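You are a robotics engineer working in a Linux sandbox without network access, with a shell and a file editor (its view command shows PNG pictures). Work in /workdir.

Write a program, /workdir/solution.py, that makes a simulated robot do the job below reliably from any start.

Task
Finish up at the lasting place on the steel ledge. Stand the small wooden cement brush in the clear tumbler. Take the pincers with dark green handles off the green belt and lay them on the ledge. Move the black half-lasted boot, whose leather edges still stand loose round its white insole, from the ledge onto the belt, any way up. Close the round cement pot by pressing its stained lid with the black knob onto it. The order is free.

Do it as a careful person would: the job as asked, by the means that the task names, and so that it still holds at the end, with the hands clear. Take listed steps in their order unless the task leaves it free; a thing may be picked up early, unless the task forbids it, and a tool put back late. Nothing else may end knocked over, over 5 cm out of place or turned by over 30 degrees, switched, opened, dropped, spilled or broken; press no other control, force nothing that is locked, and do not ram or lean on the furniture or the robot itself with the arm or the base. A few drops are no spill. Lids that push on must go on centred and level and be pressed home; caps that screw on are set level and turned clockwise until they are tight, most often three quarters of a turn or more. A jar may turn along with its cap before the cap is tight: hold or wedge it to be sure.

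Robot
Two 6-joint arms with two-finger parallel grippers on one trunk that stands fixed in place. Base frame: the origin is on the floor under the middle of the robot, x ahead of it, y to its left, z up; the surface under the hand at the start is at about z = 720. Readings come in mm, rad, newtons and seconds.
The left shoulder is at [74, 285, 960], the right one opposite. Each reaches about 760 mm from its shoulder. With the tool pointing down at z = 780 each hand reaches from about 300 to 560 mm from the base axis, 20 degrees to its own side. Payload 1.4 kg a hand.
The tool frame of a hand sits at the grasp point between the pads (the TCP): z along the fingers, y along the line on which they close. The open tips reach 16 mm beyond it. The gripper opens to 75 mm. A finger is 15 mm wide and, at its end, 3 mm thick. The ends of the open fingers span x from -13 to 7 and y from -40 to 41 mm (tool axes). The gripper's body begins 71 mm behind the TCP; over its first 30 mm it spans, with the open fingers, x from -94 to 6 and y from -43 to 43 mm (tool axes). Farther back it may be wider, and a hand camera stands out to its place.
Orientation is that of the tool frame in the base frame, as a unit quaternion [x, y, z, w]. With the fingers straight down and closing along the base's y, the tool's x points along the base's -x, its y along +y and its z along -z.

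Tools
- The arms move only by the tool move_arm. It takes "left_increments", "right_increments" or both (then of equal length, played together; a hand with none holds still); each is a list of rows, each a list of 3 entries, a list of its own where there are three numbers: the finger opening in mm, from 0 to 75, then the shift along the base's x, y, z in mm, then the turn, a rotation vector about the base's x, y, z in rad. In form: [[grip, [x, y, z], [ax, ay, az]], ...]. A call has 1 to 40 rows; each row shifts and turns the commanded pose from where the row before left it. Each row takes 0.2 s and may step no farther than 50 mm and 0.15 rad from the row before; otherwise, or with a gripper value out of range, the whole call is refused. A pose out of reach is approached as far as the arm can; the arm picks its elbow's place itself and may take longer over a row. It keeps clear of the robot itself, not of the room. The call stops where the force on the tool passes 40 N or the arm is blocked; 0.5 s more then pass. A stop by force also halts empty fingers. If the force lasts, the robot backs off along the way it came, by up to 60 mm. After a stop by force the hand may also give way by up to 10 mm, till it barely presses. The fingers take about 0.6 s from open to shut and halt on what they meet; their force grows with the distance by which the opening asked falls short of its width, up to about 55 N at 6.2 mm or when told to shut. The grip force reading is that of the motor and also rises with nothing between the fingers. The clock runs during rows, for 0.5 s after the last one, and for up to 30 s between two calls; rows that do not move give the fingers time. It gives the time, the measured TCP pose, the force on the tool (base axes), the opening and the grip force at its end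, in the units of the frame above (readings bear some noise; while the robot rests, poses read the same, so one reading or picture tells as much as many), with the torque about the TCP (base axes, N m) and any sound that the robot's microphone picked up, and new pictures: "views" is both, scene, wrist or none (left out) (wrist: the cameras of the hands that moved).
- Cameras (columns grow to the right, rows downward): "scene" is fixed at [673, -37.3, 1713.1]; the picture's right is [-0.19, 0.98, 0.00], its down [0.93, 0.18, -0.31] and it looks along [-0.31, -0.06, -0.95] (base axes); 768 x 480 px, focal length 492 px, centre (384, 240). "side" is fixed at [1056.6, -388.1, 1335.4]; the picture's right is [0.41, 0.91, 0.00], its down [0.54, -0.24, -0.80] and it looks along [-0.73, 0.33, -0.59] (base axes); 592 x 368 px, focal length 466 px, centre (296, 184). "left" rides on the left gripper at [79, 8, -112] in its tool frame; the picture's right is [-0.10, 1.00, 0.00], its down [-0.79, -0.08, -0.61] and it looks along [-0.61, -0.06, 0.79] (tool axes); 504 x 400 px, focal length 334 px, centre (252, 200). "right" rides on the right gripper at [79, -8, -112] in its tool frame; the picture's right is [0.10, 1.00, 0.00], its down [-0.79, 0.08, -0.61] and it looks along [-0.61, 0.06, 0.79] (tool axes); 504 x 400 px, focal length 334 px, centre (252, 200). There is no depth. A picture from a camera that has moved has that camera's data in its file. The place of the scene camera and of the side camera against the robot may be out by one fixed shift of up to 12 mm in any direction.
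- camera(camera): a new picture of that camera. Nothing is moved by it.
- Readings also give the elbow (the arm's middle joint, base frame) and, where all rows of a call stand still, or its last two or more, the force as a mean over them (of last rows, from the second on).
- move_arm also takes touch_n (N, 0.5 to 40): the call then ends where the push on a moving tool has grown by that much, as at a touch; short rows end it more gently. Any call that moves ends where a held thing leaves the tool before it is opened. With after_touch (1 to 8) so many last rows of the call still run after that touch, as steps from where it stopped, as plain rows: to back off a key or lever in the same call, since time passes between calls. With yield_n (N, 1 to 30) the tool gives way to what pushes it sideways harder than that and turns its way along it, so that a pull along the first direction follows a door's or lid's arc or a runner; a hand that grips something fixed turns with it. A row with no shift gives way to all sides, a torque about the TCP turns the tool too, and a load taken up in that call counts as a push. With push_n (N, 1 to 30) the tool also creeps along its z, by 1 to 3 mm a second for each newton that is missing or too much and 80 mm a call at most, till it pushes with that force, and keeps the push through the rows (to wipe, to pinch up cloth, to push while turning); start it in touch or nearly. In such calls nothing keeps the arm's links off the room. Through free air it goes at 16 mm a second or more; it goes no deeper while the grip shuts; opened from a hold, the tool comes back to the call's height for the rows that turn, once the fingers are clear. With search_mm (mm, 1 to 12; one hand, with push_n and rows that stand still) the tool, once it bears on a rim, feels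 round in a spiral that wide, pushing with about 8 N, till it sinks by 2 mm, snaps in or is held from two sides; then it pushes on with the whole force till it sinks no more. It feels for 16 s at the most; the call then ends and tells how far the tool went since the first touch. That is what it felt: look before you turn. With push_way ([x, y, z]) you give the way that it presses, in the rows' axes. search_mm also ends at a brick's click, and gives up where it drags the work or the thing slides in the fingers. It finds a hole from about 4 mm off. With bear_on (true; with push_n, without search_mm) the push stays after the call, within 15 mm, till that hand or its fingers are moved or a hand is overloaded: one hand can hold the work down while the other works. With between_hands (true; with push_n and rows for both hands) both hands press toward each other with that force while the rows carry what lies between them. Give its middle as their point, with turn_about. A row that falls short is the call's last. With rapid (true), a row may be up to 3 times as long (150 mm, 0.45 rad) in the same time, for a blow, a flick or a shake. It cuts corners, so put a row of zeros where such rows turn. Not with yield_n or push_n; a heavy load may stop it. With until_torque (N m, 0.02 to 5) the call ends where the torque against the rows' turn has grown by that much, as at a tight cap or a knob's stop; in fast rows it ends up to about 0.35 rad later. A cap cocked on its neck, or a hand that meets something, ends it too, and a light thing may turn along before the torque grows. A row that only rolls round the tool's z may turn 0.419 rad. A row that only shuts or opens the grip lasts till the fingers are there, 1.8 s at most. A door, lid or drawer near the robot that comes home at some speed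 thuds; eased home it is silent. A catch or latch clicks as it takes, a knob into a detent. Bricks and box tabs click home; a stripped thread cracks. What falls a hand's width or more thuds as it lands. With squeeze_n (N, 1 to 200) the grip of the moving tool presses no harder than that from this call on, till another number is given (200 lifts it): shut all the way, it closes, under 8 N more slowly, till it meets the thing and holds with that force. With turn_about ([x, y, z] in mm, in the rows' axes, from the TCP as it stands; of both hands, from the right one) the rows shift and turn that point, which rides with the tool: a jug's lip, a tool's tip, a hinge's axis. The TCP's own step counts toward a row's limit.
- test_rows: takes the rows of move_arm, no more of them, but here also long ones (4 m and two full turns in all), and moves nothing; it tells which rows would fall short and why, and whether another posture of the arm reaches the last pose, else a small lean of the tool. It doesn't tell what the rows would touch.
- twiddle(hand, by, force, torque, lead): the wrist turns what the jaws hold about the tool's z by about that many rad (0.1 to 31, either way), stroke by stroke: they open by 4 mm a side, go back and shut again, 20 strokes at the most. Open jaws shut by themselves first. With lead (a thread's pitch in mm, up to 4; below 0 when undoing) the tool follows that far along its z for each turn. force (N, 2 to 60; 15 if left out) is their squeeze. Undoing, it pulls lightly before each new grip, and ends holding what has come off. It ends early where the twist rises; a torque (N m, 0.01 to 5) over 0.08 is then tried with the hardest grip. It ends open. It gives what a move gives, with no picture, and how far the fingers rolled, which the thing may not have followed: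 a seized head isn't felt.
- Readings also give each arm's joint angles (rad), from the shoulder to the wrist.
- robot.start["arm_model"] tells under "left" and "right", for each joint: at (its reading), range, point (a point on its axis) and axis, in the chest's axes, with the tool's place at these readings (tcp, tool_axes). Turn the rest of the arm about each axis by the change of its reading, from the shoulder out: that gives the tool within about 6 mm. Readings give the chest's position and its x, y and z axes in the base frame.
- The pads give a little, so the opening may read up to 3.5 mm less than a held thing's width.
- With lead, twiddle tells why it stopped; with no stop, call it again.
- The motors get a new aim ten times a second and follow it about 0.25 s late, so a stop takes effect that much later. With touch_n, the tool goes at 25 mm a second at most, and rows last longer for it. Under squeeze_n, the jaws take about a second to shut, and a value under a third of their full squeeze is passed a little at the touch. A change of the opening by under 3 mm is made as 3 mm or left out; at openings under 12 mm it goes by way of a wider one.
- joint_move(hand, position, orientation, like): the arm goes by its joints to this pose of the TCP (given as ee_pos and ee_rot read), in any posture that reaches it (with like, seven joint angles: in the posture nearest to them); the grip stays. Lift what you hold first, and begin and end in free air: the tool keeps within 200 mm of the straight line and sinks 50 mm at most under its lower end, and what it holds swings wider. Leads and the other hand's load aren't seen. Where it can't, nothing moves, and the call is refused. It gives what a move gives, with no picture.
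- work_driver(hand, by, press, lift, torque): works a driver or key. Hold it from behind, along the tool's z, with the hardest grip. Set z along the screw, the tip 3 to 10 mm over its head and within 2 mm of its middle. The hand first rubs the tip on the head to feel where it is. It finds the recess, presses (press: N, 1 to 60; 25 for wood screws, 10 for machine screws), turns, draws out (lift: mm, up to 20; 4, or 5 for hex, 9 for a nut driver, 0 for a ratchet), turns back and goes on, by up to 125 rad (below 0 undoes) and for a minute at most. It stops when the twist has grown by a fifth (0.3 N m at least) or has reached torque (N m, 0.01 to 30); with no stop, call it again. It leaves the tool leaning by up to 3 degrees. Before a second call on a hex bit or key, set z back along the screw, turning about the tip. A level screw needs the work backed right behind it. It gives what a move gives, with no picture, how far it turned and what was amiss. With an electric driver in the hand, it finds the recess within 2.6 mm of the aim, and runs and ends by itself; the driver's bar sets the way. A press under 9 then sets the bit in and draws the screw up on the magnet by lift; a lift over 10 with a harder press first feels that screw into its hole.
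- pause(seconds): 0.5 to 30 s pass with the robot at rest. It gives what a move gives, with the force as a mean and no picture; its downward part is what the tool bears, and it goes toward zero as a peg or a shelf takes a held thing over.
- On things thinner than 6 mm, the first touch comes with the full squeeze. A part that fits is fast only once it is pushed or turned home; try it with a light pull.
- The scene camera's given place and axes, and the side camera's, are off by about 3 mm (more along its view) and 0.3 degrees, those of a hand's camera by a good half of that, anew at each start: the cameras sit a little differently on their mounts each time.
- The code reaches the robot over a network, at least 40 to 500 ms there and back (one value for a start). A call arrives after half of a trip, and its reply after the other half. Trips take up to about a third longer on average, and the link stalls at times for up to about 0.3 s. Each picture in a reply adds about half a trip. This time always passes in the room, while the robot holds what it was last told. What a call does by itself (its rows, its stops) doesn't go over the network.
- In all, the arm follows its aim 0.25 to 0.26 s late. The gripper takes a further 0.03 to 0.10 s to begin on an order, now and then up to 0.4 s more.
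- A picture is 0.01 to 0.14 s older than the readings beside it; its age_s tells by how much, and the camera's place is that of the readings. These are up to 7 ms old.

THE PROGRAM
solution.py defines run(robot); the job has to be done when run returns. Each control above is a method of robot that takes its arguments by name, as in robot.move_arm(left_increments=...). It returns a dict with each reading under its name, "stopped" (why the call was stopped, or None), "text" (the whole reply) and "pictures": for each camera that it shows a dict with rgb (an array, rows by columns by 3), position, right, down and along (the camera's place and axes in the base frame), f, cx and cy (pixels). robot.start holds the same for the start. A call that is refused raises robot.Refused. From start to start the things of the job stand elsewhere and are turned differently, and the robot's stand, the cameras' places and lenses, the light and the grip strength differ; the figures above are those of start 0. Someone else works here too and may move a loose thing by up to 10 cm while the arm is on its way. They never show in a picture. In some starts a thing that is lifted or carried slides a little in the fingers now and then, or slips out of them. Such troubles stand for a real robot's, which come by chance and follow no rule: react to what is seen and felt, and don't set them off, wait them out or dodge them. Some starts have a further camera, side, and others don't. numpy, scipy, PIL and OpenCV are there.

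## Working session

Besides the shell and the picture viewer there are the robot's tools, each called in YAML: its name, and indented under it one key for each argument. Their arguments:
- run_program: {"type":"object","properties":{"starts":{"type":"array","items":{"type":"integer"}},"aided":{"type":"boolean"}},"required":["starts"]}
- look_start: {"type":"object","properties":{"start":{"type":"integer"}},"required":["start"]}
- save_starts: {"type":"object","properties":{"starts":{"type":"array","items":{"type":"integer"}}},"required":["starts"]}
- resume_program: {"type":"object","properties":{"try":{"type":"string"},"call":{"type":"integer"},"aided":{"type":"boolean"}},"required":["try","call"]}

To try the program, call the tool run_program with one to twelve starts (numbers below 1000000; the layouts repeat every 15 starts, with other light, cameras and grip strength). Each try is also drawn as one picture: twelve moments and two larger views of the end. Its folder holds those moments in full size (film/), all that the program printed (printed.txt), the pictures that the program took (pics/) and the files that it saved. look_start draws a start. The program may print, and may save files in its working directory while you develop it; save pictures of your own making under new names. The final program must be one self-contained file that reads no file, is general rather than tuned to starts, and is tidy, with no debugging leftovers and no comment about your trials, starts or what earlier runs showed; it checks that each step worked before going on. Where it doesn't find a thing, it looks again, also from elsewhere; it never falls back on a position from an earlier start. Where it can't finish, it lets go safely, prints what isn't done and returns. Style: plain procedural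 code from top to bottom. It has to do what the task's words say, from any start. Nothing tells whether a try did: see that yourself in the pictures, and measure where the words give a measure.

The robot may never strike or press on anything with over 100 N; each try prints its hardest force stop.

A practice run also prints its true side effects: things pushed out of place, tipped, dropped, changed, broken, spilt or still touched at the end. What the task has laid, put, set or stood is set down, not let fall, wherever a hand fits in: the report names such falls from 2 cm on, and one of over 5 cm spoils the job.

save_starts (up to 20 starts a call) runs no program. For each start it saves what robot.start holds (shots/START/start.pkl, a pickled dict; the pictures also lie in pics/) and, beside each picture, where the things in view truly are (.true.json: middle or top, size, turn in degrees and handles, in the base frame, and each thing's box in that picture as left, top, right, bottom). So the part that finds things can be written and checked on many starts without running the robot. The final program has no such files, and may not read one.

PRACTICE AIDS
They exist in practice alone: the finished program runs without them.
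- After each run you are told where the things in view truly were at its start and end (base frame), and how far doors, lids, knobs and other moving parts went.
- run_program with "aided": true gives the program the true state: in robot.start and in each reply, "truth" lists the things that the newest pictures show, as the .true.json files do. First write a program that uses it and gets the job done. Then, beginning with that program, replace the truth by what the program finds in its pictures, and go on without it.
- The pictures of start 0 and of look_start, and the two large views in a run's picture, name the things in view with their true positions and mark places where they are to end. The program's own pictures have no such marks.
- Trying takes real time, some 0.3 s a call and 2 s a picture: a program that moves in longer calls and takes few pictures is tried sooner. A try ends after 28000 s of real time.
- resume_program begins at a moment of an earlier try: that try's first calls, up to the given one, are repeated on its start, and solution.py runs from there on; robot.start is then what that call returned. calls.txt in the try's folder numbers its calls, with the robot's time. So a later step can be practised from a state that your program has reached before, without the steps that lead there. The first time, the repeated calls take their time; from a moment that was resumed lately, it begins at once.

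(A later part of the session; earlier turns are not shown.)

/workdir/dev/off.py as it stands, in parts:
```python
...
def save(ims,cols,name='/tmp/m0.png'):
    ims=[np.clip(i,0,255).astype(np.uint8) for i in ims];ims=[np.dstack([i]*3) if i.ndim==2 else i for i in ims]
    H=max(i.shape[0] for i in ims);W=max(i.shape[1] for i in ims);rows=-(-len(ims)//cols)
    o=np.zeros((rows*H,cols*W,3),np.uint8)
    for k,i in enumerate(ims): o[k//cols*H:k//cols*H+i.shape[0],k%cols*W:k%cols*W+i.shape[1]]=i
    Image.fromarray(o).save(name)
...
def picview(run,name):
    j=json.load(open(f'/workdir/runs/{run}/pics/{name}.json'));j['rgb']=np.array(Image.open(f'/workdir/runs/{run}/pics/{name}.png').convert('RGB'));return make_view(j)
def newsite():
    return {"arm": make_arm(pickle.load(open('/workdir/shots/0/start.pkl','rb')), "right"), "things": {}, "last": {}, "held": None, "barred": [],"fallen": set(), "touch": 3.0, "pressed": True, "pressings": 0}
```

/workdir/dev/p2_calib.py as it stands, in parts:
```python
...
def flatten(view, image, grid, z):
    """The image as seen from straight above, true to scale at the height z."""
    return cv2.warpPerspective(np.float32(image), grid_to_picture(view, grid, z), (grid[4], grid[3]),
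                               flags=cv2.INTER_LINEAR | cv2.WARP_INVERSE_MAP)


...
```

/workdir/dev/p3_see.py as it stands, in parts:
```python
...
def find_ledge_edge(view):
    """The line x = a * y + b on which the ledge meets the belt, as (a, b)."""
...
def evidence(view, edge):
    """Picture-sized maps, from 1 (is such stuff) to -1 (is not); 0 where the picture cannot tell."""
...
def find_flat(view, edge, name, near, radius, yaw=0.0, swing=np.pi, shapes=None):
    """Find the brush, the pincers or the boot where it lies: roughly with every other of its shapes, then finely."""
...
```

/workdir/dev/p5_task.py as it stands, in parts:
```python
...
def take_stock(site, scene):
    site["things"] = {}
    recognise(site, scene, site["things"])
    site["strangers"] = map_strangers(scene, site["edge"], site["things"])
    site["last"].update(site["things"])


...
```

```bash
cd /workdir/dev; cat p6_jobs.py; cat p1_core.py | head -90
```

```text
# ---------------------------------------------------------------- the lid

def lid_in_hand(site, view, centre, axes):
    """The lid's top, in tool axes, refined from a view; its outline is then marked as hiding what lies behind."""
    p, rot = where(site["arm"])
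    middle, lean, strength = fit_ring(view, p + rot @ centre, rot @ axes, LID_EDGES, [1] * 5)
    if strength < 0.3:
        raise Trouble("the lid has shifted in the fingers")
    rim = 48 * circle(24) @ lean.T + middle
    hide(view, np.vstack([rim, rim - (LID_HEIGHT + 1) * lean[:, 2]]))
    return (middle - p) @ rot, rot.T @ lean


def over_pot(pot, centre, axes, rot, gap):
    """The tool's pose, turned as little as may be from rot, that holds the lid level and gap above the pot's rim."""
    rot = turn(np.cross(rot @ axes[:, 2], UP)) @ rot
    return pot + (LID_HEIGHT + gap) * UP - rot @ centre, rot


def press_lid(robot, site, pose):
    """Press the lid onto the pot; while it only rides on the rim, circle it in. Tells whether it snapped home."""
    arm, (p, rot), snaps = site["arm"], pose, site["arm"]["snaps"]
    for depth in np.arange(-2.0, 30.0, 3.0):
        go(robot, arm, [p[0], p[1], max(where(arm)[0][2] - 3, p[2] - depth)], rot, step=2)
        if arm["force"][2] > 7 and depth > 3:
            break
        if where(arm)[0][2] < p[2] - LID_SINK - 12:
            raise Trouble("the lid meets no rim")
    probe('contact', robot, site, p)
    for radius, force in ((0, 28), (11, 30), (15, 34), (19, 36)):
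        for first in radius / 10 + np.array([0, 0.5]) if radius else ():
            if arm["snaps"] == snaps:
                circle_lightly(robot, arm, radius, first)
                probe('circle', robot, site, p)
        x, y, _ = where(arm)[0]
        for _ in range(8):
            if arm["force"][2] < force:
                z = where(arm)[0][2] - np.clip((force + 3 - arm["force"][2]) / 2.5, 2, 6)
                go(robot, arm, [x, y, z], rot, step=1.5, may_stop=True)
        take_readings(arm, robot.pause(seconds=1.0))
        probe('pressed', robot, site, p)
        ease_off(robot, arm)
        if arm["snaps"] > snaps:
            return True
    return False


def circle_lightly(robot, arm, radius, first):
    """With a light push, lead the command out, round half a circle from the share first of a turn on, and back."""
    middle, rot = arm["aim"]
    middle = middle - UP * np.clip(6 - arm["force"][2], -2, 4)
    arc = [radius * heading(2 * np.pi * share) for share in first + np.linspace(0, 0.6, 9)]
    play(robot, arm, [(middle + shift, rot) for shift in [arc[0] / 2, *arc, arc[-1] / 2, 0]])


def lid_is_fast(robot, site, centre):
    """Pull lightly: a lid that is home brings the pot along, so the pot's wall stays put in the hand's picture."""
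    arm = site["arm"]
    before, (p, rot) = look(robot, arm), where(arm)
    wall = p + rot @ centre + np.vstack([41 * circle(40) - depth * UP for depth in range(8, 70, 6)])
    hide(before, p + rot @ centre + np.vstack([50 * circle(24) - depth * UP for depth in (-4, LID_HEIGHT + 5)]))
    region = dict(before, clear=np.ones_like(before["clear"]))
    hide(region, wall)
    region = before["clear"] & ~region["clear"]
    go(robot, arm, p + 12 * UP, rot, step=4)
    settle(robot, arm, p + 12 * UP, rot, within=3, tries=3)
    pair = [np.log(view["rgb"].mean(2) + 20) for view in (before, look(robot, arm))]
    slopes = [np.stack(np.gradient(blur(image, 1.5)))[:, region].ravel() for image in pair]
    alike = np.corrcoef(*slopes)[0, 1]
    probe('pull %.2f' % alike, robot, site, p)
    if alike > 0.75:
        go(robot, arm, p + 3 * UP, rot, step=3)
        go(robot, arm, p - UP, rot, step=2)
    return alike > 0.75


def plan_lid(site):
    """A grasp of the knob, and the swing on the way, with which the lid can be taken and put on the pot."""
    arm, lid, pot, heights = site["arm"], site["things"]["lid"], site["things"]["pot"], height_map(site, "lid")
    bearings = [bearing_of(arm, thing["at"]) for thing in (lid, pot)]
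    ways = grasps((0, 0, KNOB_HEIGHT - 2), 48, bearings[0] + np.array([0, 0.5, -0.5]), np.arange(0.1, 0.8, 0.07), [0])
    swings = bearings[1] - bearings[0] + np.array([0, 0.5, -0.5, 1, -1, 1.5, -1.5])
    for way, swing in product(usable(site, "lid", ways, 60), swings):
        if feasible(arm, [grasp_pose({"at": pot["at"], "yaw": swing}, way, up=up) for up in (5, 75)], heights, 48):
            return way, swing
    raise Trouble("the lid cannot be brought to the pot")


def bring_lid(robot, site, centre, axes, swing):
    """Carry the lid to just over the pot's rim; returns the pose in which it would touch."""
    arm, pot = site["arm"], site["things"]["pot"]["at"]
    rot = about_z(swing) @ site["held"]["pose"][1]
    raise_load(robot, site, 60)
    centre, axes = lid_in_hand(site, look(robot, arm), centre, axes)
    travel(robot, arm, *over_pot(pot, centre, axes, rot, 55), height_map(site))
    settle(robot, arm, *over_pot(pot, centre, axes, rot, 58), within=2)
    view = look(robot, arm)
    check_grip(site)
    centre, axes = lid_in_hand(site, view, centre, axes)
    seen, _, strength = fit_ring(view, pot, np.eye(3), POT_EDGES, [1, 1, 0, 0, 0])
    probe('rim %s %.2f' % (seen - pot, strength), robot, site, None)
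    if strength < 0.12 or np.linalg.norm(seen - pot) > 4.5:
        raise Trouble("the pot has moved")
    go(robot, arm, *over_pot(pot, centre, axes, rot, 8), step=6)
    settle(robot, arm, *over_pot(pot, centre, axes, rot, 6), within=0.7, tries=6)
    probe('over', robot, site, None)
    return over_pot(pot, centre, axes, rot, 0)


def close_pot(robot, site):
    arm, lid, pot = site["arm"], site["things"]["lid"], site["things"]["pot"]
    if not lid["on_pot"]:
        inspect(robot, site, "pot")
    way, swing = plan_lid(site)
    pick(robot, site, "lid", way, (17, 28))
    p, rot = site["held"]["pose"]
    centre, axes = lid_in_hand(site, look(robot, arm), (lid["at"] - p) @ rot * [1, 0, 1], rot.T)
    pose = (p + 3 * UP, rot) if lid["on_pot"] else bring_lid(robot, site, centre, axes, swing)
    if not (press_lid(robot, site, pose) or lid_is_fast(robot, site, centre)):
        raise Trouble("the lid does not go home")
    lid.update(top=815.0, on_pot=True)
    p, rot = where(arm)
    release(robot, site, 48, np.append((p + rot @ centre)[:2], pot["at"][2] + LID_HEIGHT - LID_SINK), 0.0)
    view = look(robot, arm)
    top = find_round(view, site["edge"], "lid", site["things"]["lid"]["at"], 15, site["things"]["lid"]["at"][2])
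    lean = np.arccos(fit_ring(view, top["at"], np.eye(3), LID_EDGES, [1] * 5)[1][2, 2])
    probe('lid lean %.1f %.2f' % (np.degrees(lean), top["score"]), None, site, None)
    site["pressed"] = lean < 0.08 or site["pressings"] > 1
    site["pressings"] += 1


# ---------------------------------------------------------------- the brush

def into_tumbler(tumbler, foot, slant, bearing, ahead, up):
    """The tool's pose that holds the brush leaning a little along the bearing, its foot ahead of the tumbler's axis."""
    rot = attitude(bearing, np.pi / 2 - slant - 0.19)
    return np.array([tumbler[0], tumbler[1], TUMBLER_FLOOR_Z + up]) + ahead * heading(bearing) - rot @ foot, rot


def standing_grasps():
    """Ways to take the end of the brush's handle slantwise, so that the brush can be brought upright."""
    sides = (0, 0.1, -0.1, 0.2, -0.2, 0.3, -0.3)
    return grasps((-52, 0, 0), 28, [np.pi], (-0.55, -0.45), sides, -PLACE_HEIGHT["brush"])


def stand_brush(robot, site):
    arm, things = site["arm"], site["things"]
    surveyed = things["tumbler"]["at"]
    inspect(robot, site, "tumbler")
    brush, tumbler = things["brush"], things["tumbler"]
    tumbler["at"] = (tumbler["at"] + surveyed) / 2
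    way = next(usable(site, "brush", standing_grasps(), 50), None)
    if way is None:
        return turn_brush(robot, site)
    pick(robot, site, "brush", way, (4, 12))
    p, rot = site["held"]["pose"]
    along = heading(brush["yaw"]) @ rot
    foot, slant = (brush["at"] + 85 * heading(brush["yaw"]) - p) @ rot * [1, 0, 1], np.arctan2(along[2], along[0])
    raise_load(robot, site, 50)
    for bearing in bearing_of(arm, tumbler["at"]) + np.array([0.2, 0.35, 0, 0.5, -0.2, 0.7, -0.4, 0.9]):
        poses = [into_tumbler(tumbler["at"], foot, slant, bearing, *step) for step in ((-5, 110), (-5, 20), (16, -8))]
        poses.append((poses[-1][0] - 70 * poses[-1][1][:, 2], poses[-1][1]))
        if feasible(arm, poses, height_map(site) + 10, 30):
            break
    else:
        raise Trouble("the tumbler is out of reach")
    travel(robot, arm, *poses[0], height_map(site))
    settle(robot, arm, *poses[0], within=3)
    check_grip(site)
    found = find_round(hide_arm(scene_view(robot, 2), arm), site["edge"], "tumbler", surveyed, 100, TUMBLER_RIM_Z)
    probe('scene %s %.2f' % (found["at"] - surveyed, found["score"]), robot, site, None)
    if found["score"] > 0.42 and np.linalg.norm(found["at"] - surveyed) > 10:  # the arm may hide it altogether
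        raise Trouble("the tumbler has moved")
    go(robot, arm, *into_tumbler(tumbler["at"], foot, slant, bearing, -5, 20), step=7)
    settle(robot, arm, *into_tumbler(tumbler["at"], foot, slant, bearing, 13, 16), within=2, tries=3)
    go(robot, arm, *into_tumbler(tumbler["at"], foot, slant, bearing, 13, 9), step=3)
    lag = 0.0
    for _ in range(7):
        z = where(arm)[0][2]
        nudge(robot, arm, -3 * UP, 2)
        lag = max(0.0, lag + 3 - (z - where(arm)[0][2]))
        if lag > 6:
            nudge(robot, arm, (lag - 1) * UP)
            break
    probe('lag %.1f' % lag, robot, site, None)
    release(robot, site, 30)
    found = find_standing_brush(look(robot, arm), site["edge"], tumbler["at"])
    probe('stood %.2f' % found["score"], robot, site, None)
    things["brush"] = {"at": (found["at"] + tumbler["at"]) / 2, "radius": 55, "top": 905.0}
    back_off(robot, arm, 40)


def turn_brush(robot, site):
    """Lay the brush where, and the way round that, it can be taken for standing."""
    brush, heights, standing = site["things"]["brush"], height_map(site, "brush", 30), standing_grasps()[0]
    twists = [flip + skew for skew in (0, 0.3, -0.3) for flip in (0, np.pi)]
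    ways = [way for x in (10, -60) for way in grasps((x, 0, 0), 28, twists, (0, 0.2, -0.2, 0.4, 0.6, 0.75),
                                                     (0, 0.15, -0.15, 0.3, -0.3), -PLACE_HEIGHT["brush"])]
    middles = bench_places(site, range(40, 240, 25), range(-480, -20, 35))
    places = free_places(site, "brush", middles, np.arange(-4, 5) * 0.4,
                         lambda points: past_edge(site["edge"], points) > 20, heights)
    places = [(np.linalg.norm(at - brush["at"]) + 40 * abs(wrap(yaw - brush["yaw"])), at, yaw) for at, yaw in places
              if graspable(site, at, yaw, standing, 90, heights, 0.2)]
    if not carry(robot, site, "brush", ways, (4, 12), places):
        raise Trouble("the brush is out of reach")


# ---------------------------------------------------------------- the pincers

def pincers_grasps(lean=0.4, margin=0.2):
    """Ways to take both handles near the balance point; the grip is the surer the less the tool leans."""
    twists = [flip + skew for flip in (0, np.pi) for skew in (0, 0.12, -0.12)]
    outs = sorted(np.arange(-lean, lean + 0.01, 0.1), key=abs)
    return grasps((0, 0, 0), 75, twists, outs, (0, 0.06, -0.06), -PLACE_HEIGHT["pincers"], margin)


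def narrow_grasps(pincers, margin, skews):
    """Ways to take the neck, a single handle or, last, the jaws: with the fingers close together the tool can lean."""
    def ways_at(point, yaw, opening, lean):
        twists = [yaw + flip + skew for flip in (0, np.pi) for skew in skews]
        return grasps((*point, 0), opening, twists, (0, 0.2, -0.2, 0.4, -0.4, 0.6, 0.76), np.linspace(-lean, lean, 7),
                      -PLACE_HEIGHT["pincers"], margin)

    def ways_along(points, opening, lean):
        return ways_at(points[-2:].mean(0), np.arctan2(*(points[-2] - points[-1])[::-1]), opening, lean)

    ways = ways_at((38, 0), 0.0, 54, 0.2)
    for stuff, _, points in pincers["shape"]:
        if stuff == "handle":
            ways += ways_along(points, 36, 0.36)
    jaws = max((points for _, _, points in pincers["shape"]), key=lambda points: points[-1, 0])
    return sorted(ways, key=lambda way: way["cost"]) + ways_along(jaws, 44, 0.2)


def pincers_pulls(site, heights):
    """Lists of straight pulls that run into nothing: those that bring the pincers nearer, then those into the open."""
    arm, pincers, pulls = site["arm"], site["things"]["pincers"], []
    rim, offset = outline(pincers), (pincers["at"] - arm["points"][0]) * [1, 1, 0]
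    for length, swing in product(range(40, 170, 20), sorted(np.arange(10, -11, -1) * 0.3, key=abs)):
        pull = -length * heading(bearing_of(arm, pincers["at"]) + swing)
        passed = height_under(heights, np.linspace(rim, rim + pull, 6))
        on_bench = past_edge(site["edge"], rim + pull).min() > -LEDGE_WIDTH
        if on_bench and (passed <= passed[0]).all() and passed[-1].max() <= LEDGE_Z:
            pulls.append((max(EASY_REACH, np.linalg.norm(offset + pull)) + 0.3 * length, swing, pull))
    pulls.sort(key=lambda pull: pull[0])
    yield [pull for _, swing, pull in pulls if abs(swing) < 0.7 and np.linalg.norm(offset) > EASY_REACH]
    ways = grasps((0, 0, 0), 75, (0, np.pi), (0, 0.15, 0.3), [0], -PLACE_HEIGHT["pincers"])
    yield [pull for _, _, pull in pulls
           if any(graspable(site, pincers["at"] + pull, pincers["yaw"], way, 90, heights, 0.2) for way in ways)]


def fetch_pincers(robot, site):
    """Drag pincers that lie too far out or too cramped for a sound grasp; tells whether there was a way."""
    arm, pincers, heights = site["arm"], site["things"]["pincers"], height_map(site, "pincers")
    for pulls in filter(None, pincers_pulls(site, heights)):
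        for margin, skews in ((0.2, (0, 0.15, -0.15)), (0.1, (0, 0.15, -0.15)), (0.1, (0.4, -0.4, 0.6, -0.6))):
            for way, pull in product(usable(site, "pincers", narrow_grasps(pincers, margin, skews), 10), pulls):
                goal = pincers["at"] + pull
                if graspable(site, goal, pincers["yaw"], way, 60, heights):
                    pick(robot, site, "pincers", way, (5, 40))
                    go(robot, arm, *held_pose(site, goal, pincers["yaw"], 6), step=7, keep_lead=False)
                    set_down(robot, site, goal, pincers["yaw"])
                    return True
    return False


def move_pincers(robot, site, places):
    ways = list(usable(site, "pincers", pincers_grasps(), 45))
    if not ways and fetch_pincers(robot, site):
        return
    if not carry(robot, site, "pincers", ways + pincers_grasps(0.7, 0.1), (38, 56), places):
        raise Trouble("there is no way to take the pincers and lay them down")


def ledge_places(site, heights):
    """The best free places for the pincers on the ledge, as (cost, place, yaw)."""
    pincers, middles = site["things"]["pincers"], bench_places(site, range(-150, -60, 15), range(-400, 200, 20))
    places = free_places(site, "pincers", middles, np.arange(24) * np.pi / 12,
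                         lambda points: on_ledge(site, points, 18), heights)
    places = [(0.4 * np.linalg.norm(at - pincers["at"]) + 20 * abs(wrap(yaw - pincers["yaw"]))
               + abs(past_edge(site["edge"], at) + 108), at, yaw) for at, yaw in places]
    return sorted(places, key=lambda place: place[0])[:500]


def lay_pincers(robot, site):
    move_pincers(robot, site, ledge_places(site, height_map(site, "pincers", 30)))


def clear_pincers_away(robot, site, sweep):
    """Lay the pincers beside the boot's way: on the belt, where they need not pass over anything, or on the ledge."""
    pincers, heights = site["things"]["pincers"], height_map(site, "pincers", 25)
    stamp(heights, np.vstack([sweep + 35 * corner for corner in circle(8)]), 800)
    middles = bench_places(site, range(60, 240, 20), range(-560, 0, 20))
    places = free_places(site, "pincers", middles, np.arange(24) * np.pi / 12,
                         lambda points: past_edge(site["edge"], points) > 15, heights)
    places = [(np.linalg.norm(at[:2] - [480, -400]) + 20 * abs(wrap(yaw - pincers["yaw"])) - 300, at, yaw)
              for at, yaw in places]
    move_pincers(robot, site, sorted(places, key=lambda place: place[0])[:500] + ledge_places(site, heights))


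# ---------------------------------------------------------------- the boot

def spares_pincers(site, footprint, ways):
    """Whether the pincers could still be taken in one of these ways with the boot lying about here."""
    strangers = site["strangers"].copy()
    stamp(strangers, np.vstack([footprint + 20 * corner for corner in circle(8)]), site["things"]["boot"]["top"])
    return any(usable(dict(site, strangers=strangers), "pincers", ways, 45))


def boot_way(site, without):
    """A grasp of the toe and two straight legs that slide the boot onto the belt past everything, or None."""
    boot, things = site["things"]["boot"], {name: thing for name, thing in site["things"].items() if name != without}
    heights, rim = height_map(dict(site, things=things), "boot", 12), outline(boot)
    taken = height_under(heights, rim) > LEDGE_Z
    ways = grasps((6, 4, -14), 64, (0, 0.2, -0.2), (0, -0.15, 0.1), (0, 0.1, -0.1, 0.2, -0.2, 0.3, -0.3, 0.4, -0.4))
    ways = list(usable(site, "boot", ways, 20))[:20]
    waiting = "pincers" in things and not lies_on_ledge(site, things["pincers"])
    takes = list(usable(site, "pincers", pincers_grasps(), 45))[:40] if waiting else None
    legs = product((0, -20, 20, -50, 50, -90, 90), (0, -20, 20, -50, 50, -90, 90, -140), (45, 30, 18))
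    for first, last, beyond in sorted(legs, key=lambda leg: abs(leg[0]) + abs(leg[1]) + (45 - leg[2])):
        shifts = np.array([[0, first, 0], [beyond - past_edge(site["edge"], rim + [0, last, 0]).min(), last, 0]])
        steps = np.vstack([np.linspace([0, 0, 0], shifts[0], 6), np.linspace(*shifts, 20)])
        blocked = height_under(heights, rim + steps[:, None]) > LEDGE_Z
        if blocked[:, ~taken].any() or blocked[-8:].any():
            continue
        if waiting and not spares_pincers(site, rim + shifts[1], takes):
            continue
        for way in ways:
            stops = [shifts[1] + [12, 0, 0], *steps[::5]]
            poses = [grasp_pose(dict(boot, at=boot["at"] + stop), way, up=14) for stop in stops]
            if feasible(site["arm"], poses, heights, 45):
                return way, shifts, (rim + steps[::5, None]).reshape(-1, 3)
    return None


def slide_boot(robot, site):
    arm, boot = site["arm"], site["things"]["boot"]
    plan = boot_way(site, None)
    if not plan:
        plan = boot_way(site, "pincers")
        if not plan:
            raise Trouble("there is no room for the boot on the belt")
        return clear_pincers_away(robot, site, plan[2])
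    pick(robot, site, "boot", plan[0], (28, 52))
    raise_load(robot, site, 14)
    for shift in plan[1]:
        go(robot, arm, *held_pose(site, boot["at"] + shift, boot["yaw"], 14), step=10)
        site["last"]["boot"] = dict(boot, at=boot["at"] + shift)
        check_grip(site)
    probe('dragged', robot, site, None)
    set_down(robot, site, boot["at"] + plan[1][-1] + (BELT_Z - LEDGE_Z) * UP, boot["yaw"])


# ---------------------------------------------------------------- the job

def undone(site):
    """The parts of the job that the last survey does not show done: (words, what does it, things needed)."""
    things, parts = site["things"], []
    if not (site["pressed"] and "lid" in things and things["lid"]["on_pot"]):
        parts.append(("closing the cement pot", close_pot, ("lid", "pot")))
    if "brush" not in things or "shape" in things["brush"]:
        parts.append(("standing the brush in the tumbler", stand_brush, ("brush", "tumbler")))
    if "boot" not in things or past_edge(site["edge"], outline(things["boot"])).min() < 0:
        parts.append(("moving the boot onto the belt", slide_boot, ("boot",)))
    if "pincers" not in things or "pincers" in site["fallen"] or not lies_on_ledge(site, things["pincers"]):
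        parts.append(("laying the pincers on the ledge", lay_pincers, ("pincers",)))
    return parts


def work(robot, site):
    """Survey the bench and do the first part that is left, over and over."""
    tries, fewest = {}, np.inf
    while True:
        survey(robot, site)
        probe('survey', robot, site, None)
        if len(undone(site)) < fewest:
            tries, fewest = {}, len(undone(site))
        parts = [part for part in undone(site) if tries.get(part[0], 0) < TRIES and set(part[2]) <= set(site["things"])]
        if not parts:
            return
        words, do, _ = parts[0]
        tries[words] = tries.get(words, 0) + 1
        try:
            do(robot, site)
        except (Trouble, robot.Refused, ValueError, cv2.error) as trouble:
            print("Trouble in %s: %s" % (words, trouble))
            let_go_safely(robot, site)


def run(robot):
    site = {"arm": make_arm(robot.start, "right"),
            "things": {},  # where things are now
            "last": {},  # where each was last seen or left
            "held": None,
            "fallen": set(),  # things that were not set down as planned
            "barred": [],  # attitudes of the tool in which the fingers did not get down
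            "touch": 3.0,  # how much higher than reckoned the fingertips meet the bench
            "pressed": False, "pressings": 0}
    try:
        get_ready(robot, site)
        work(robot, site)
    except (Trouble, robot.Refused) as trouble:
        print("Giving up: %s" % trouble)
        let_go_safely(robot, site)
    left = [part[0] for part in undone(site)]
    print("Not done: " + "; ".join(left) if left else "All done.")
"""Finish up at the lasting place: close the cement pot, stand the brush, move the boot and lay down the pincers.

The right arm does the work. It first learns its own errors by matching the belt's grain between its camera and the
scene camera. Then it surveys the bench, does the first part that is left, and surveys again until all is seen done.
Lengths are in mm, angles in rad and forces in N; places are in the base frame as the scene camera sees it.
"""
from itertools import product

import cv2
import numpy as np
from scipy.optimize import least_squares, minimize
from scipy.spatial.transform import Rotation

BELT_Z = 716.0
LEDGE_Z = 720.0
LEDGE_WIDTH = 223.0
POT_RIM_Z = 782.0
TUMBLER_RIM_Z = 812.0
TUMBLER_FLOOR_Z = 732.0
EASY_REACH = 500.0  # from the arm's foot, with the tool upright
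TRIES = 10
UP = np.array([0.0, 0.0, 1.0])
DOWN = np.diag([-1.0, 1.0, -1.0])
JOINTS = [0, 1, 3, 4, 5, 6]
# Likely size of an arm's errors: joint zeros, tool turn and shift, base shift, sag of three joints, give at a stretch.
ERROR_SPREAD = np.r_[np.radians([0.7, 1, 2, 5, 2, 3]), np.radians([0.3] * 3), [2] * 3, [15] * 3,
                     np.radians([1, 1.5, 2]), 4, 6]
# Corners of a finger, in tool axes from its pad.
FINGER = np.array([(4, -2, 18), (4, 6, 18), (-15, -2, 18), (7, -2, -66), (7, 32, -66), (7, 30, -45), (-55, -2, -66)])

# Outlines from above, in mm: (stuff, stroke width or 0 for a polygon, points).
# The brush's x runs to its bristles, the boot's to its toe, the pincers' from their balance point to their jaws.
BRUSH = [("wood", 0, [(-85, -4.5), (37, -4.5), (37, 4.5), (-85, 4.5)]),
         ("steel", 0, [(37, -8), (57, -8), (57, 8), (37, 8)]),
         ("wood", 0, [(57, -9), (85, -9), (85, 9), (57, 9)])]
BOOT = [("bulk", 0, [(44, 0), (37, -14), (0, -19), (-198, -19), (-203, 10), (-191, 70), (-191, 124), (-76, 124),
                      (-82, 85), (-76, 62), (-62, 48), (-38, 33), (-10, 23), (33, 15)]),
        ("steel", 0, [(-12, -18), (-20, -38), (-168, -38), (-175, -18)])]
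TOE = [(5, -22), (28, -19), (42, -13), (48, -1), (45, 9), (36, 16), (12, 21), (-10, 26), (-34, 34)]


def pincers_shape(spread, flip):
    """The pincers with their handles spread by an angle; flip -1 turns them over."""
    parts = [("steel", 6, 1, [(-10, -5), (-55, -15)]), ("handle", 10, 1, [(-60, -16), (-108, -22), (-162, -21)]),
             ("steel", 9, 1, [(-168, -21), (-184, -20)]),
             ("steel", 6, -1, [(-10, 5), (-55, 15)]), ("handle", 10, -1, [(-60, 16), (-106, 21), (-158, 21)]),
             ("steel", 22, 0, [(0, 0), (22, 0)]), ("steel", 20, 0, [(26, -2), (44, -14)]),
             ("steel", 0, 0, [(-1, -12), (18, -15), (15, -37), (-4, -34)])]
    shape = []
    for stuff, width, side, points in parts:
        c, s = np.cos(side * spread / 2), np.sin(side * spread / 2)
        shape.append((stuff, width, np.array(points) @ [[c, s], [-s, c]] * [1, flip] + [62, 0]))
    return shape


SHAPES = {"brush": [BRUSH], "boot": [BOOT],
          "pincers": [pincers_shape(0.057 * notch, flip) for flip in (1, -1) for notch in range(8)]}
RING_RADIUS = {"lid": 45.8, "pot": 40.5, "tumbler": 38.8}
POT_EDGES = [(38.8, 1), (41.6, 0)]
LID_EDGES = [(46.0, 0)]
LID_HEIGHT = 12.0  # of its flat top; the knob's head is centred KNOB_HEIGHT above that
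KNOB_HEIGHT = 17.0
LID_SINK = 7.0  # how far its skirt goes down over the pot
# How high over the bench the point lies that stands for a thing's place.
PLACE_HEIGHT = {"lid": LID_HEIGHT, "brush": 4.5, "pincers": 10.0, "boot": 40.0}
# From how far back along the fingers a thing is looked at, twice, before it is taken.
STANDOFFS = {"lid": (90, 35), "brush": (90, 35), "pincers": (90, 35), "boot": (125, 70)}
# The least and the most of a ring's inside that each kind of stuff may cover.
ENCLOSED = {"lid": {"brown": (0.1, 0.7), "black": (0.0, 0.4)}, "pot": {"black": (0.7, 1.0)},
            "tumbler": {"brown": (0.0, 0.35), "black": (0.0, 0.75)}}


# ---------------------------------------------------------------- geometry

def turn(vector):
    return cv2.Rodrigues(np.array(vector, float))[0]


def turn_of(matrix):
    return Rotation.from_matrix(matrix).as_rotvec()


def about_z(angle):
    return turn([0.0, 0.0, angle])


def heading(angle):
    return np.array([np.cos(angle), np.sin(angle), 0.0])
```

```bash
cd /workdir/runs/039_start232; ls . pics | grep -v json | head -100; cat printed.txt; tail -60 calls.txt | cut -c1-160
```

```text
.:
calls.txt
film
film.png
pics
printed.txt
solution.py

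pics:
000_left.png
000_right.png
000_scene.png
000_side.png
004_scene.png
005_scene.png
006_scene.png
010_right.png
014_right.png
018_right.png
022_right.png
025_right.png
029_right.png
033_right.png
037_right.png
040_right.png
044_right.png
047_scene.png
048_scene.png
052_right.png
056_right.png
060_right.png
070_right.png
075_right.png
081_right.png
118_right.png
120_scene.png
121_scene.png
125_right.png
128_right.png
132_right.png
147_scene.png
148_scene.png
163_right.png
167_scene.png
168_scene.png
171_right.png
175_right.png
195_scene.png
196_scene.png
199_right.png
204_right.png
221_scene.png
222_scene.png
225_right.png
229_right.png
232_right.png
236_right.png
239_right.png
243_right.png
246_right.png
250_right.png
253_right.png
257_right.png
260_right.png
263_right.png
267_right.png
Trouble in laying the pincers on the ledge: the arm does not get there: stopped in row 18 (right hand): the held thing left the tool; the commanded pose is now the measured one
Not done: laying the pincers on the ledge
169 310.0 s move_arm
170 311.0 s move_arm
171 312.3 s pause
172 312.6 s camera
173 314.7 s move_arm
174 316.3 s move_arm
175 317.5 s move_arm
176 318.8 s move_arm
177 320.0 s move_arm
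178 321.2 s move_arm
179 322.4 s move_arm
180 323.6 s move_arm
181 325.8 s move_arm
182 328.0 s move_arm
183 329.4 s move_arm
184 334.3 s move_arm
185 336.3 s move_arm
186 338.7 s move_arm
187 344.3 s move_arm
188 344.6 s camera
189 345.1 s camera
190 359.2 s move_arm
191 360.5 s pause
192 360.8 s camera
193 372.4 s move_arm
194 373.7 s pause
195 374.0 s camera
196 385.1 s move_arm
197 386.4 s pause
198 386.7 s camera
199 397.3 s move_arm
200 398.7 s pause
201 399.0 s camera
202 408.4 s move_arm
203 409.7 s pause
204 410.0 s camera
205 422.5 s move_arm
206 423.8 s pause
207 424.1 s camera
208 433.8 s move_arm
209 435.1 s pause
210 435.4 s camera
211 445.0 s move_arm
212 446.3 s pause
213 446.6 s camera
214 456.3 s move_arm
215 457.6 s pause
216 457.9 s camera
217 469.6 s move_arm
218 470.9 s pause
219 471.2 s camera
220 481.0 s move_arm
221 482.3 s pause
222 482.6 s camera
223 492.7 s move_arm
224 494.0 s pause
225 494.3 s camera
226 504.0 s move_arm
227 505.3 s pause
228 505.6 s camera
```

```bash
cd /workdir/dev; cat > t23.py <<'E'
from off import *
r='039_start232';v=picview(r,'222_scene');s=newsite();s['edge']=find_ledge_edge(picview(r,'006_scene'))
s['last']['boot']={'at':np.array([500,-250,756.])}
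take_stock(s,v);print({k:(t['at'].round(),round(t['yaw'],2),round(float(t['score']),2)) for k,t in s['things'].items()})
e=s['edge'];print(e)
bench = np.array([np.polyval(e, -150) + 90, -150.0, 0.0])
for near,rad in ((bench,420),((443,-117),60)):
    f=find_flat(v,e,'pincers',np.array(near,float),rad);print({k:f[k] for k in ('score','seen','at','yaw')})
g=(300.,-330.,1.0,300,420);im=flatten(v,v['rgb'],g,726.)
ev=evidence(v,e)
save([im]+[128+60*flatten(v,ev[k],g,726.) for k in ('steel','handle','clutter')]+[picview(r,n+'_right')['rgb'] for n in ('225','229')],3)
E
python3 t23.py
```

```text
{'lid': (array([ 345., -498.,  790.]), 0.0, 0.56), 'pot': (array([ 345., -498.,  782.]), 0.0, 0.56), 'tumbler': (array([368., 114., 812.]), 0.0, 0.75), 'brush': (array([378., 109., 855.]), 0.0, 1.0), 'boot': (array([ 521., -392.,  756.]), np.float64(-1.32), 0.89)}
[ -0. 427.]
{'score': 0.22855013608932495, 'seen': np.float32(1.0), 'at': array([684.8, 204. , 726. ]), 'yaw': np.float64(1.4783965428657853)}
{'score': 0.21662995219230652, 'seen': np.float32(0.5820443), 'at': array([ 464., -115.,  726.]), 'yaw': np.float64(-2.8193933018024584)}
```

View /tmp/m0.png

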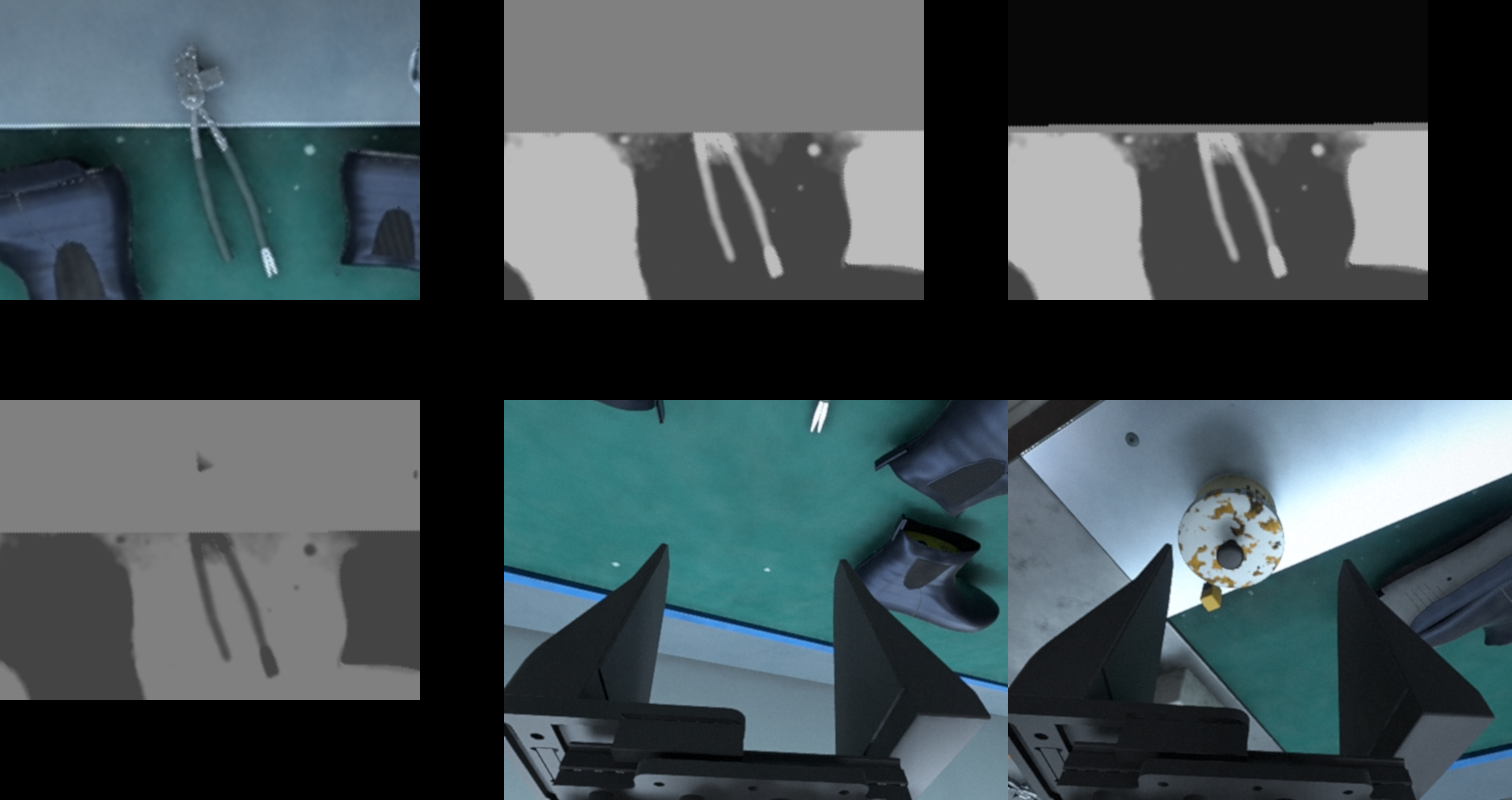

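View /workdir/runs/039_start232/pics/222_scene.png

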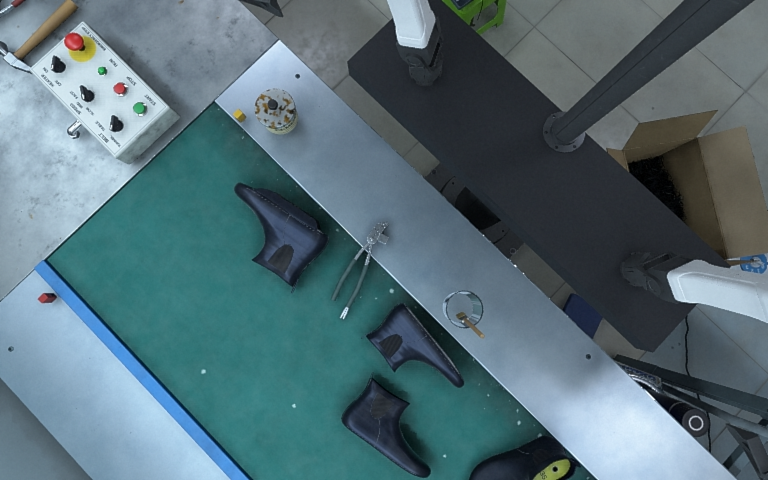

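```bash
cd /workdir/dev; sed -n 90,330p p1_core.py
```

```text
def wrap(angle):
    return (angle + np.pi) % (2 * np.pi) - np.pi


def attitude(yaw, out=0.0, side=0.0, roll=0.0):
    """Tool pointing down, rolled, then leaning to the left of and out along the heading yaw."""
    return about_z(yaw) @ turn([0, -out, 0]) @ turn([side, 0, 0]) @ about_z(roll) @ DOWN


# ---------------------------------------------------------------- arm model

def make_arm(start, hand):
    model = start["arm_model"][hand]
    chest = np.array(start["chest position"])
    axes = np.array(model["axis"], float)[JOINTS]
    arm = {"hand": hand,
           "at": np.array(model["at"])[JOINTS],
           "range": np.array(model["range"])[JOINTS],
           "points": np.array(model["point"])[JOINTS] + chest,
           "axes": axes / np.linalg.norm(axes, axis=1)[:, None],
           "tcp": np.array(model["tcp"]) + chest,
           "tool": Rotation.from_matrix(np.array(model["tool_axes"]).T).as_matrix(),
           "error": np.zeros(len(ERROR_SPREAD)), "sightings": [], "grip": 75.0, "load": np.zeros((0, 3)),
           "snaps": 0, "adrift": False}
    take_readings(arm, start)
    arm["aim"] = arm["read"]
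    return arm


def forward(arm, q, error=None):
    """TCP, tool axes, joint points and joint axes: as read, or with the errors as they truly are."""
    rot, shift, points, axes = np.eye(3), np.zeros(3), [], []
    if error is not None:
        lean = np.cumsum(q[1:4])
        levers = np.array([0.66, 0.63, 0.35]) * np.sin(lean - [0, 0.24, 0])
        q, shift = q + error[:6], error[12:15]
        q[1:4] += error[15:18] * np.cumsum(levers[::-1])[::-1]
    for point, axis, angle in zip(arm["points"], arm["axes"], q - arm["at"]):
        points.append(rot @ point + shift)
        axes.append(rot @ axis)
        step = turn(axis * angle)
        shift = shift + rot @ (point - step @ point)
        rot = rot @ step
    tcp, tool = rot @ arm["tcp"] + shift, rot @ arm["tool"]
    if error is not None:
        give = (heading(q[0]) * (error[18] - 150 * error[3]) + UP * error[19]) * np.exp((0.5 - q[2]) / 0.45)
        tcp, tool = tcp + tool @ error[9:12] + give, tool @ turn(error[6:9])
    return tcp, tool, np.array(points), np.array(axes)


def inverse(arm, p, rot, q, error, margin=0.04):
    """Joint angles near q that reach the pose, or None."""
    low, high = arm["range"][:, 0] + margin, arm["range"][:, 1] - margin
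    low[2], high[2] = 0.33 + 2.5 * margin, 2.68 - margin  # the elbow neither stretches nor folds all the way
    last = np.inf
    for i in range(40):
        p_now, rot_now, points, axes = forward(arm, q, error)
        miss = np.r_[p - p_now, 200 * cv2.Rodrigues(rot @ rot_now.T)[0].ravel()]
        size = np.linalg.norm(miss)
        if size < 0.05:
            return q
        if i > 6 and size > 0.98 * last:
            break
        last = size
        jac = np.c_[np.cross(axes, p_now - points), 200 * axes].T
        step = np.linalg.solve(jac.T @ jac + 10 * np.eye(6), jac.T @ miss)
        q = np.clip(q + step * min(1.0, 0.5 / np.abs(step).max()), low, high)
    return None


def bearing_of(arm, point):
    """The direction in which a point lies from the arm's foot."""
    return np.arctan2(*(point - arm["points"][0])[1::-1])


def reach(arm, p, rot, margin=0.1):
    """Joint angles for a true pose, in the elbow-up posture, or None."""
    swing = bearing_of(arm, p - 240 * rot[:, 2] - 44 * rot[:, 0]) * arm["axes"][0, 2]
    return inverse(arm, np.array(p, float), rot, np.array([swing, 0.6, 1.5, 0.8, 1.57, 0.0]), arm["error"], margin)


def take_readings(arm, reply):
    hand = arm["hand"]
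    arm["read"] = (np.array(reply[hand + "_ee_pos"]), Rotation.from_quat(reply[hand + "_ee_rot"]).as_matrix())
    rough = np.array(reply[hand + "_joint angles"])[JOINTS]
    fine = inverse(arm, *arm["read"], rough, None, -0.1)
    arm["q"] = rough if fine is None else fine
    arm["width"] = reply[hand + "_width"]
    arm["force"] = np.array(reply[hand + "_contact_force"])
    arm["snaps"] += "snap" in str(reply.get("heard"))


def where(arm):
    """The true TCP and tool axes."""
    return forward(arm, arm["q"], arm["error"])[:2]


# ---------------------------------------------------------------- moving

class Trouble(Exception):
    """A step cannot go on as planned."""


def play(robot, arm, poses, may_stop=False, **options):
    """Run the commanded pose through the given poses (in the readings' terms), one a row."""
    rows, (p, rot) = [], arm["aim"]
    for p_next, rot_next in poses:
        shift, twist = p_next - p, turn_of(rot_next @ rot.T)
        parts = int(max(np.linalg.norm(shift) / 48, np.linalg.norm(twist) / 0.145)) + 1
        rows += [[float(arm["grip"]), (shift / parts).tolist(), (twist / parts).tolist()]] * parts
        p, rot = p_next, rot_next
    for first in range(0, len(rows), 40):
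        reply = robot.move_arm(**{arm["hand"] + "_increments": rows[first:first + 40]}, **options)
        take_readings(arm, reply)
        short = "out of reach" in reply["text"]
        if reply["stopped"] or short:
            break
    lead, twist = np.linalg.norm(p - arm["read"][0]), np.linalg.norm(turn_of(rot @ arm["read"][1].T))
    astray = (short or arm["adrift"]) and (lead > 60 or twist > 0.2)
    arm["aim"] = arm["read"] if reply["stopped"] or astray else (p, rot)
    arm["adrift"] = not reply["stopped"] and (short or astray or arm["adrift"])
    if (reply["stopped"] or astray) and not may_stop:
        raise Trouble("the arm does not get there: %s" % (reply["stopped"] or "it falls short"))
    return reply


def reset_command(robot, arm):
    """Where rows fell short the commanded pose is not known; set it to the measured one."""
    p, rot = arm["read"]
    try:
        reply = robot.joint_move(hand=arm["hand"], position=p.tolist(), like=np.insert(arm["q"], 2, 0).tolist(),
                                 orientation=Rotation.from_matrix(rot).as_quat().tolist())
        take_readings(arm, reply)
    except robot.Refused as refusal:
        print("Trouble in resetting the arm's command: %s" % refusal)
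    arm["aim"], arm["adrift"] = (p, rot), False


def line(arm, q, p, rot, step):
    """Joint angles along the straight way from q to a true pose, or None."""
    p0, rot0 = forward(arm, q, arm["error"])[:2]
    twist = turn_of(rot @ rot0.T)
    count = int(max(np.linalg.norm(p - p0), 280 * np.linalg.norm(twist)) / step) + 1
    path = []
    for share in np.arange(1, count + 1) / count:
        q = inverse(arm, p0 + share * (p - p0), turn(share * twist) @ rot0, q, arm["error"])
        if q is None:
            return None
        path.append(q)
    return path


def follow(robot, arm, path, keep_lead=False, **options):
    """Move through joint angles; keep_lead keeps the command's present lead over the reading."""
    lead, lead_rot = np.zeros(3), np.eye(3)
    if keep_lead:
        lead, lead_rot = arm["aim"][0] - arm["read"][0], arm["aim"][1] @ arm["read"][1].T
    poses = [forward(arm, q)[:2] for q in path]
    return play(robot, arm, [(p + lead, lead_rot @ rot) for p, rot in poses], **options)


def go(robot, arm, p, rot, step=15.0, keep_lead=True, **options):
    """Move straight to a true pose."""
    path = line(arm, arm["q"], np.array(p, float), rot, step)
    if path is None:
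        raise Trouble("a pose is out of reach")
    return follow(robot, arm, path, keep_lead, **options)


def bears(arm):
    """Whether the tool, or what it holds, presses on something below."""
    return arm["force"][2] > 8


def settle(robot, arm, p, rot, within=1.0, tries=5):
    """Work the joints' friction off until the tool rests at the pose, or meets something."""
    for _ in range(tries):
        p_now, rot_now = where(arm)
        if max(np.linalg.norm(p - p_now), np.linalg.norm(turn_of(rot @ rot_now.T)) / 0.012) < within or bears(arm):
            break
        go(robot, arm, p, rot)


def nudge(robot, arm, shift, rows=3, **options):
    """Shift the command, whether or not the tool can follow."""
    p, rot = arm["aim"]
    return play(robot, arm, [(p + np.multiply(shift, row / rows), rot) for row in range(1, rows + 1)], **options)


def touch_down(robot, arm, z):
    """Lead the tool down till it bears on the bench, which it should meet at the height z."""
    for _ in range(7):
        if where(arm)[0][2] < z - 7 or bears(arm):
            break
        nudge(robot, arm, -4 * UP, 2)


def ease_off(robot, arm):
    """Draw the command back until the tool hardly twists or presses what it holds."""
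    for eased in range(4):
        p, rot = arm["read"]
        lead, twist = arm["aim"][0] - p, turn_of(arm["aim"][1] @ rot.T)
        if arm["force"][2] < 5 and (eased or np.linalg.norm(twist) < 0.045):
            break
        play(robot, arm, [(p + share * lead, turn(share * twist) @ rot) for share in (0.7, 0.45, 0.2)], may_stop=True)


def grip(robot, arm, opening, rows=4):
    arm["grip"] = opening
    play(robot, arm, [arm["aim"]] * rows, may_stop=True)
```

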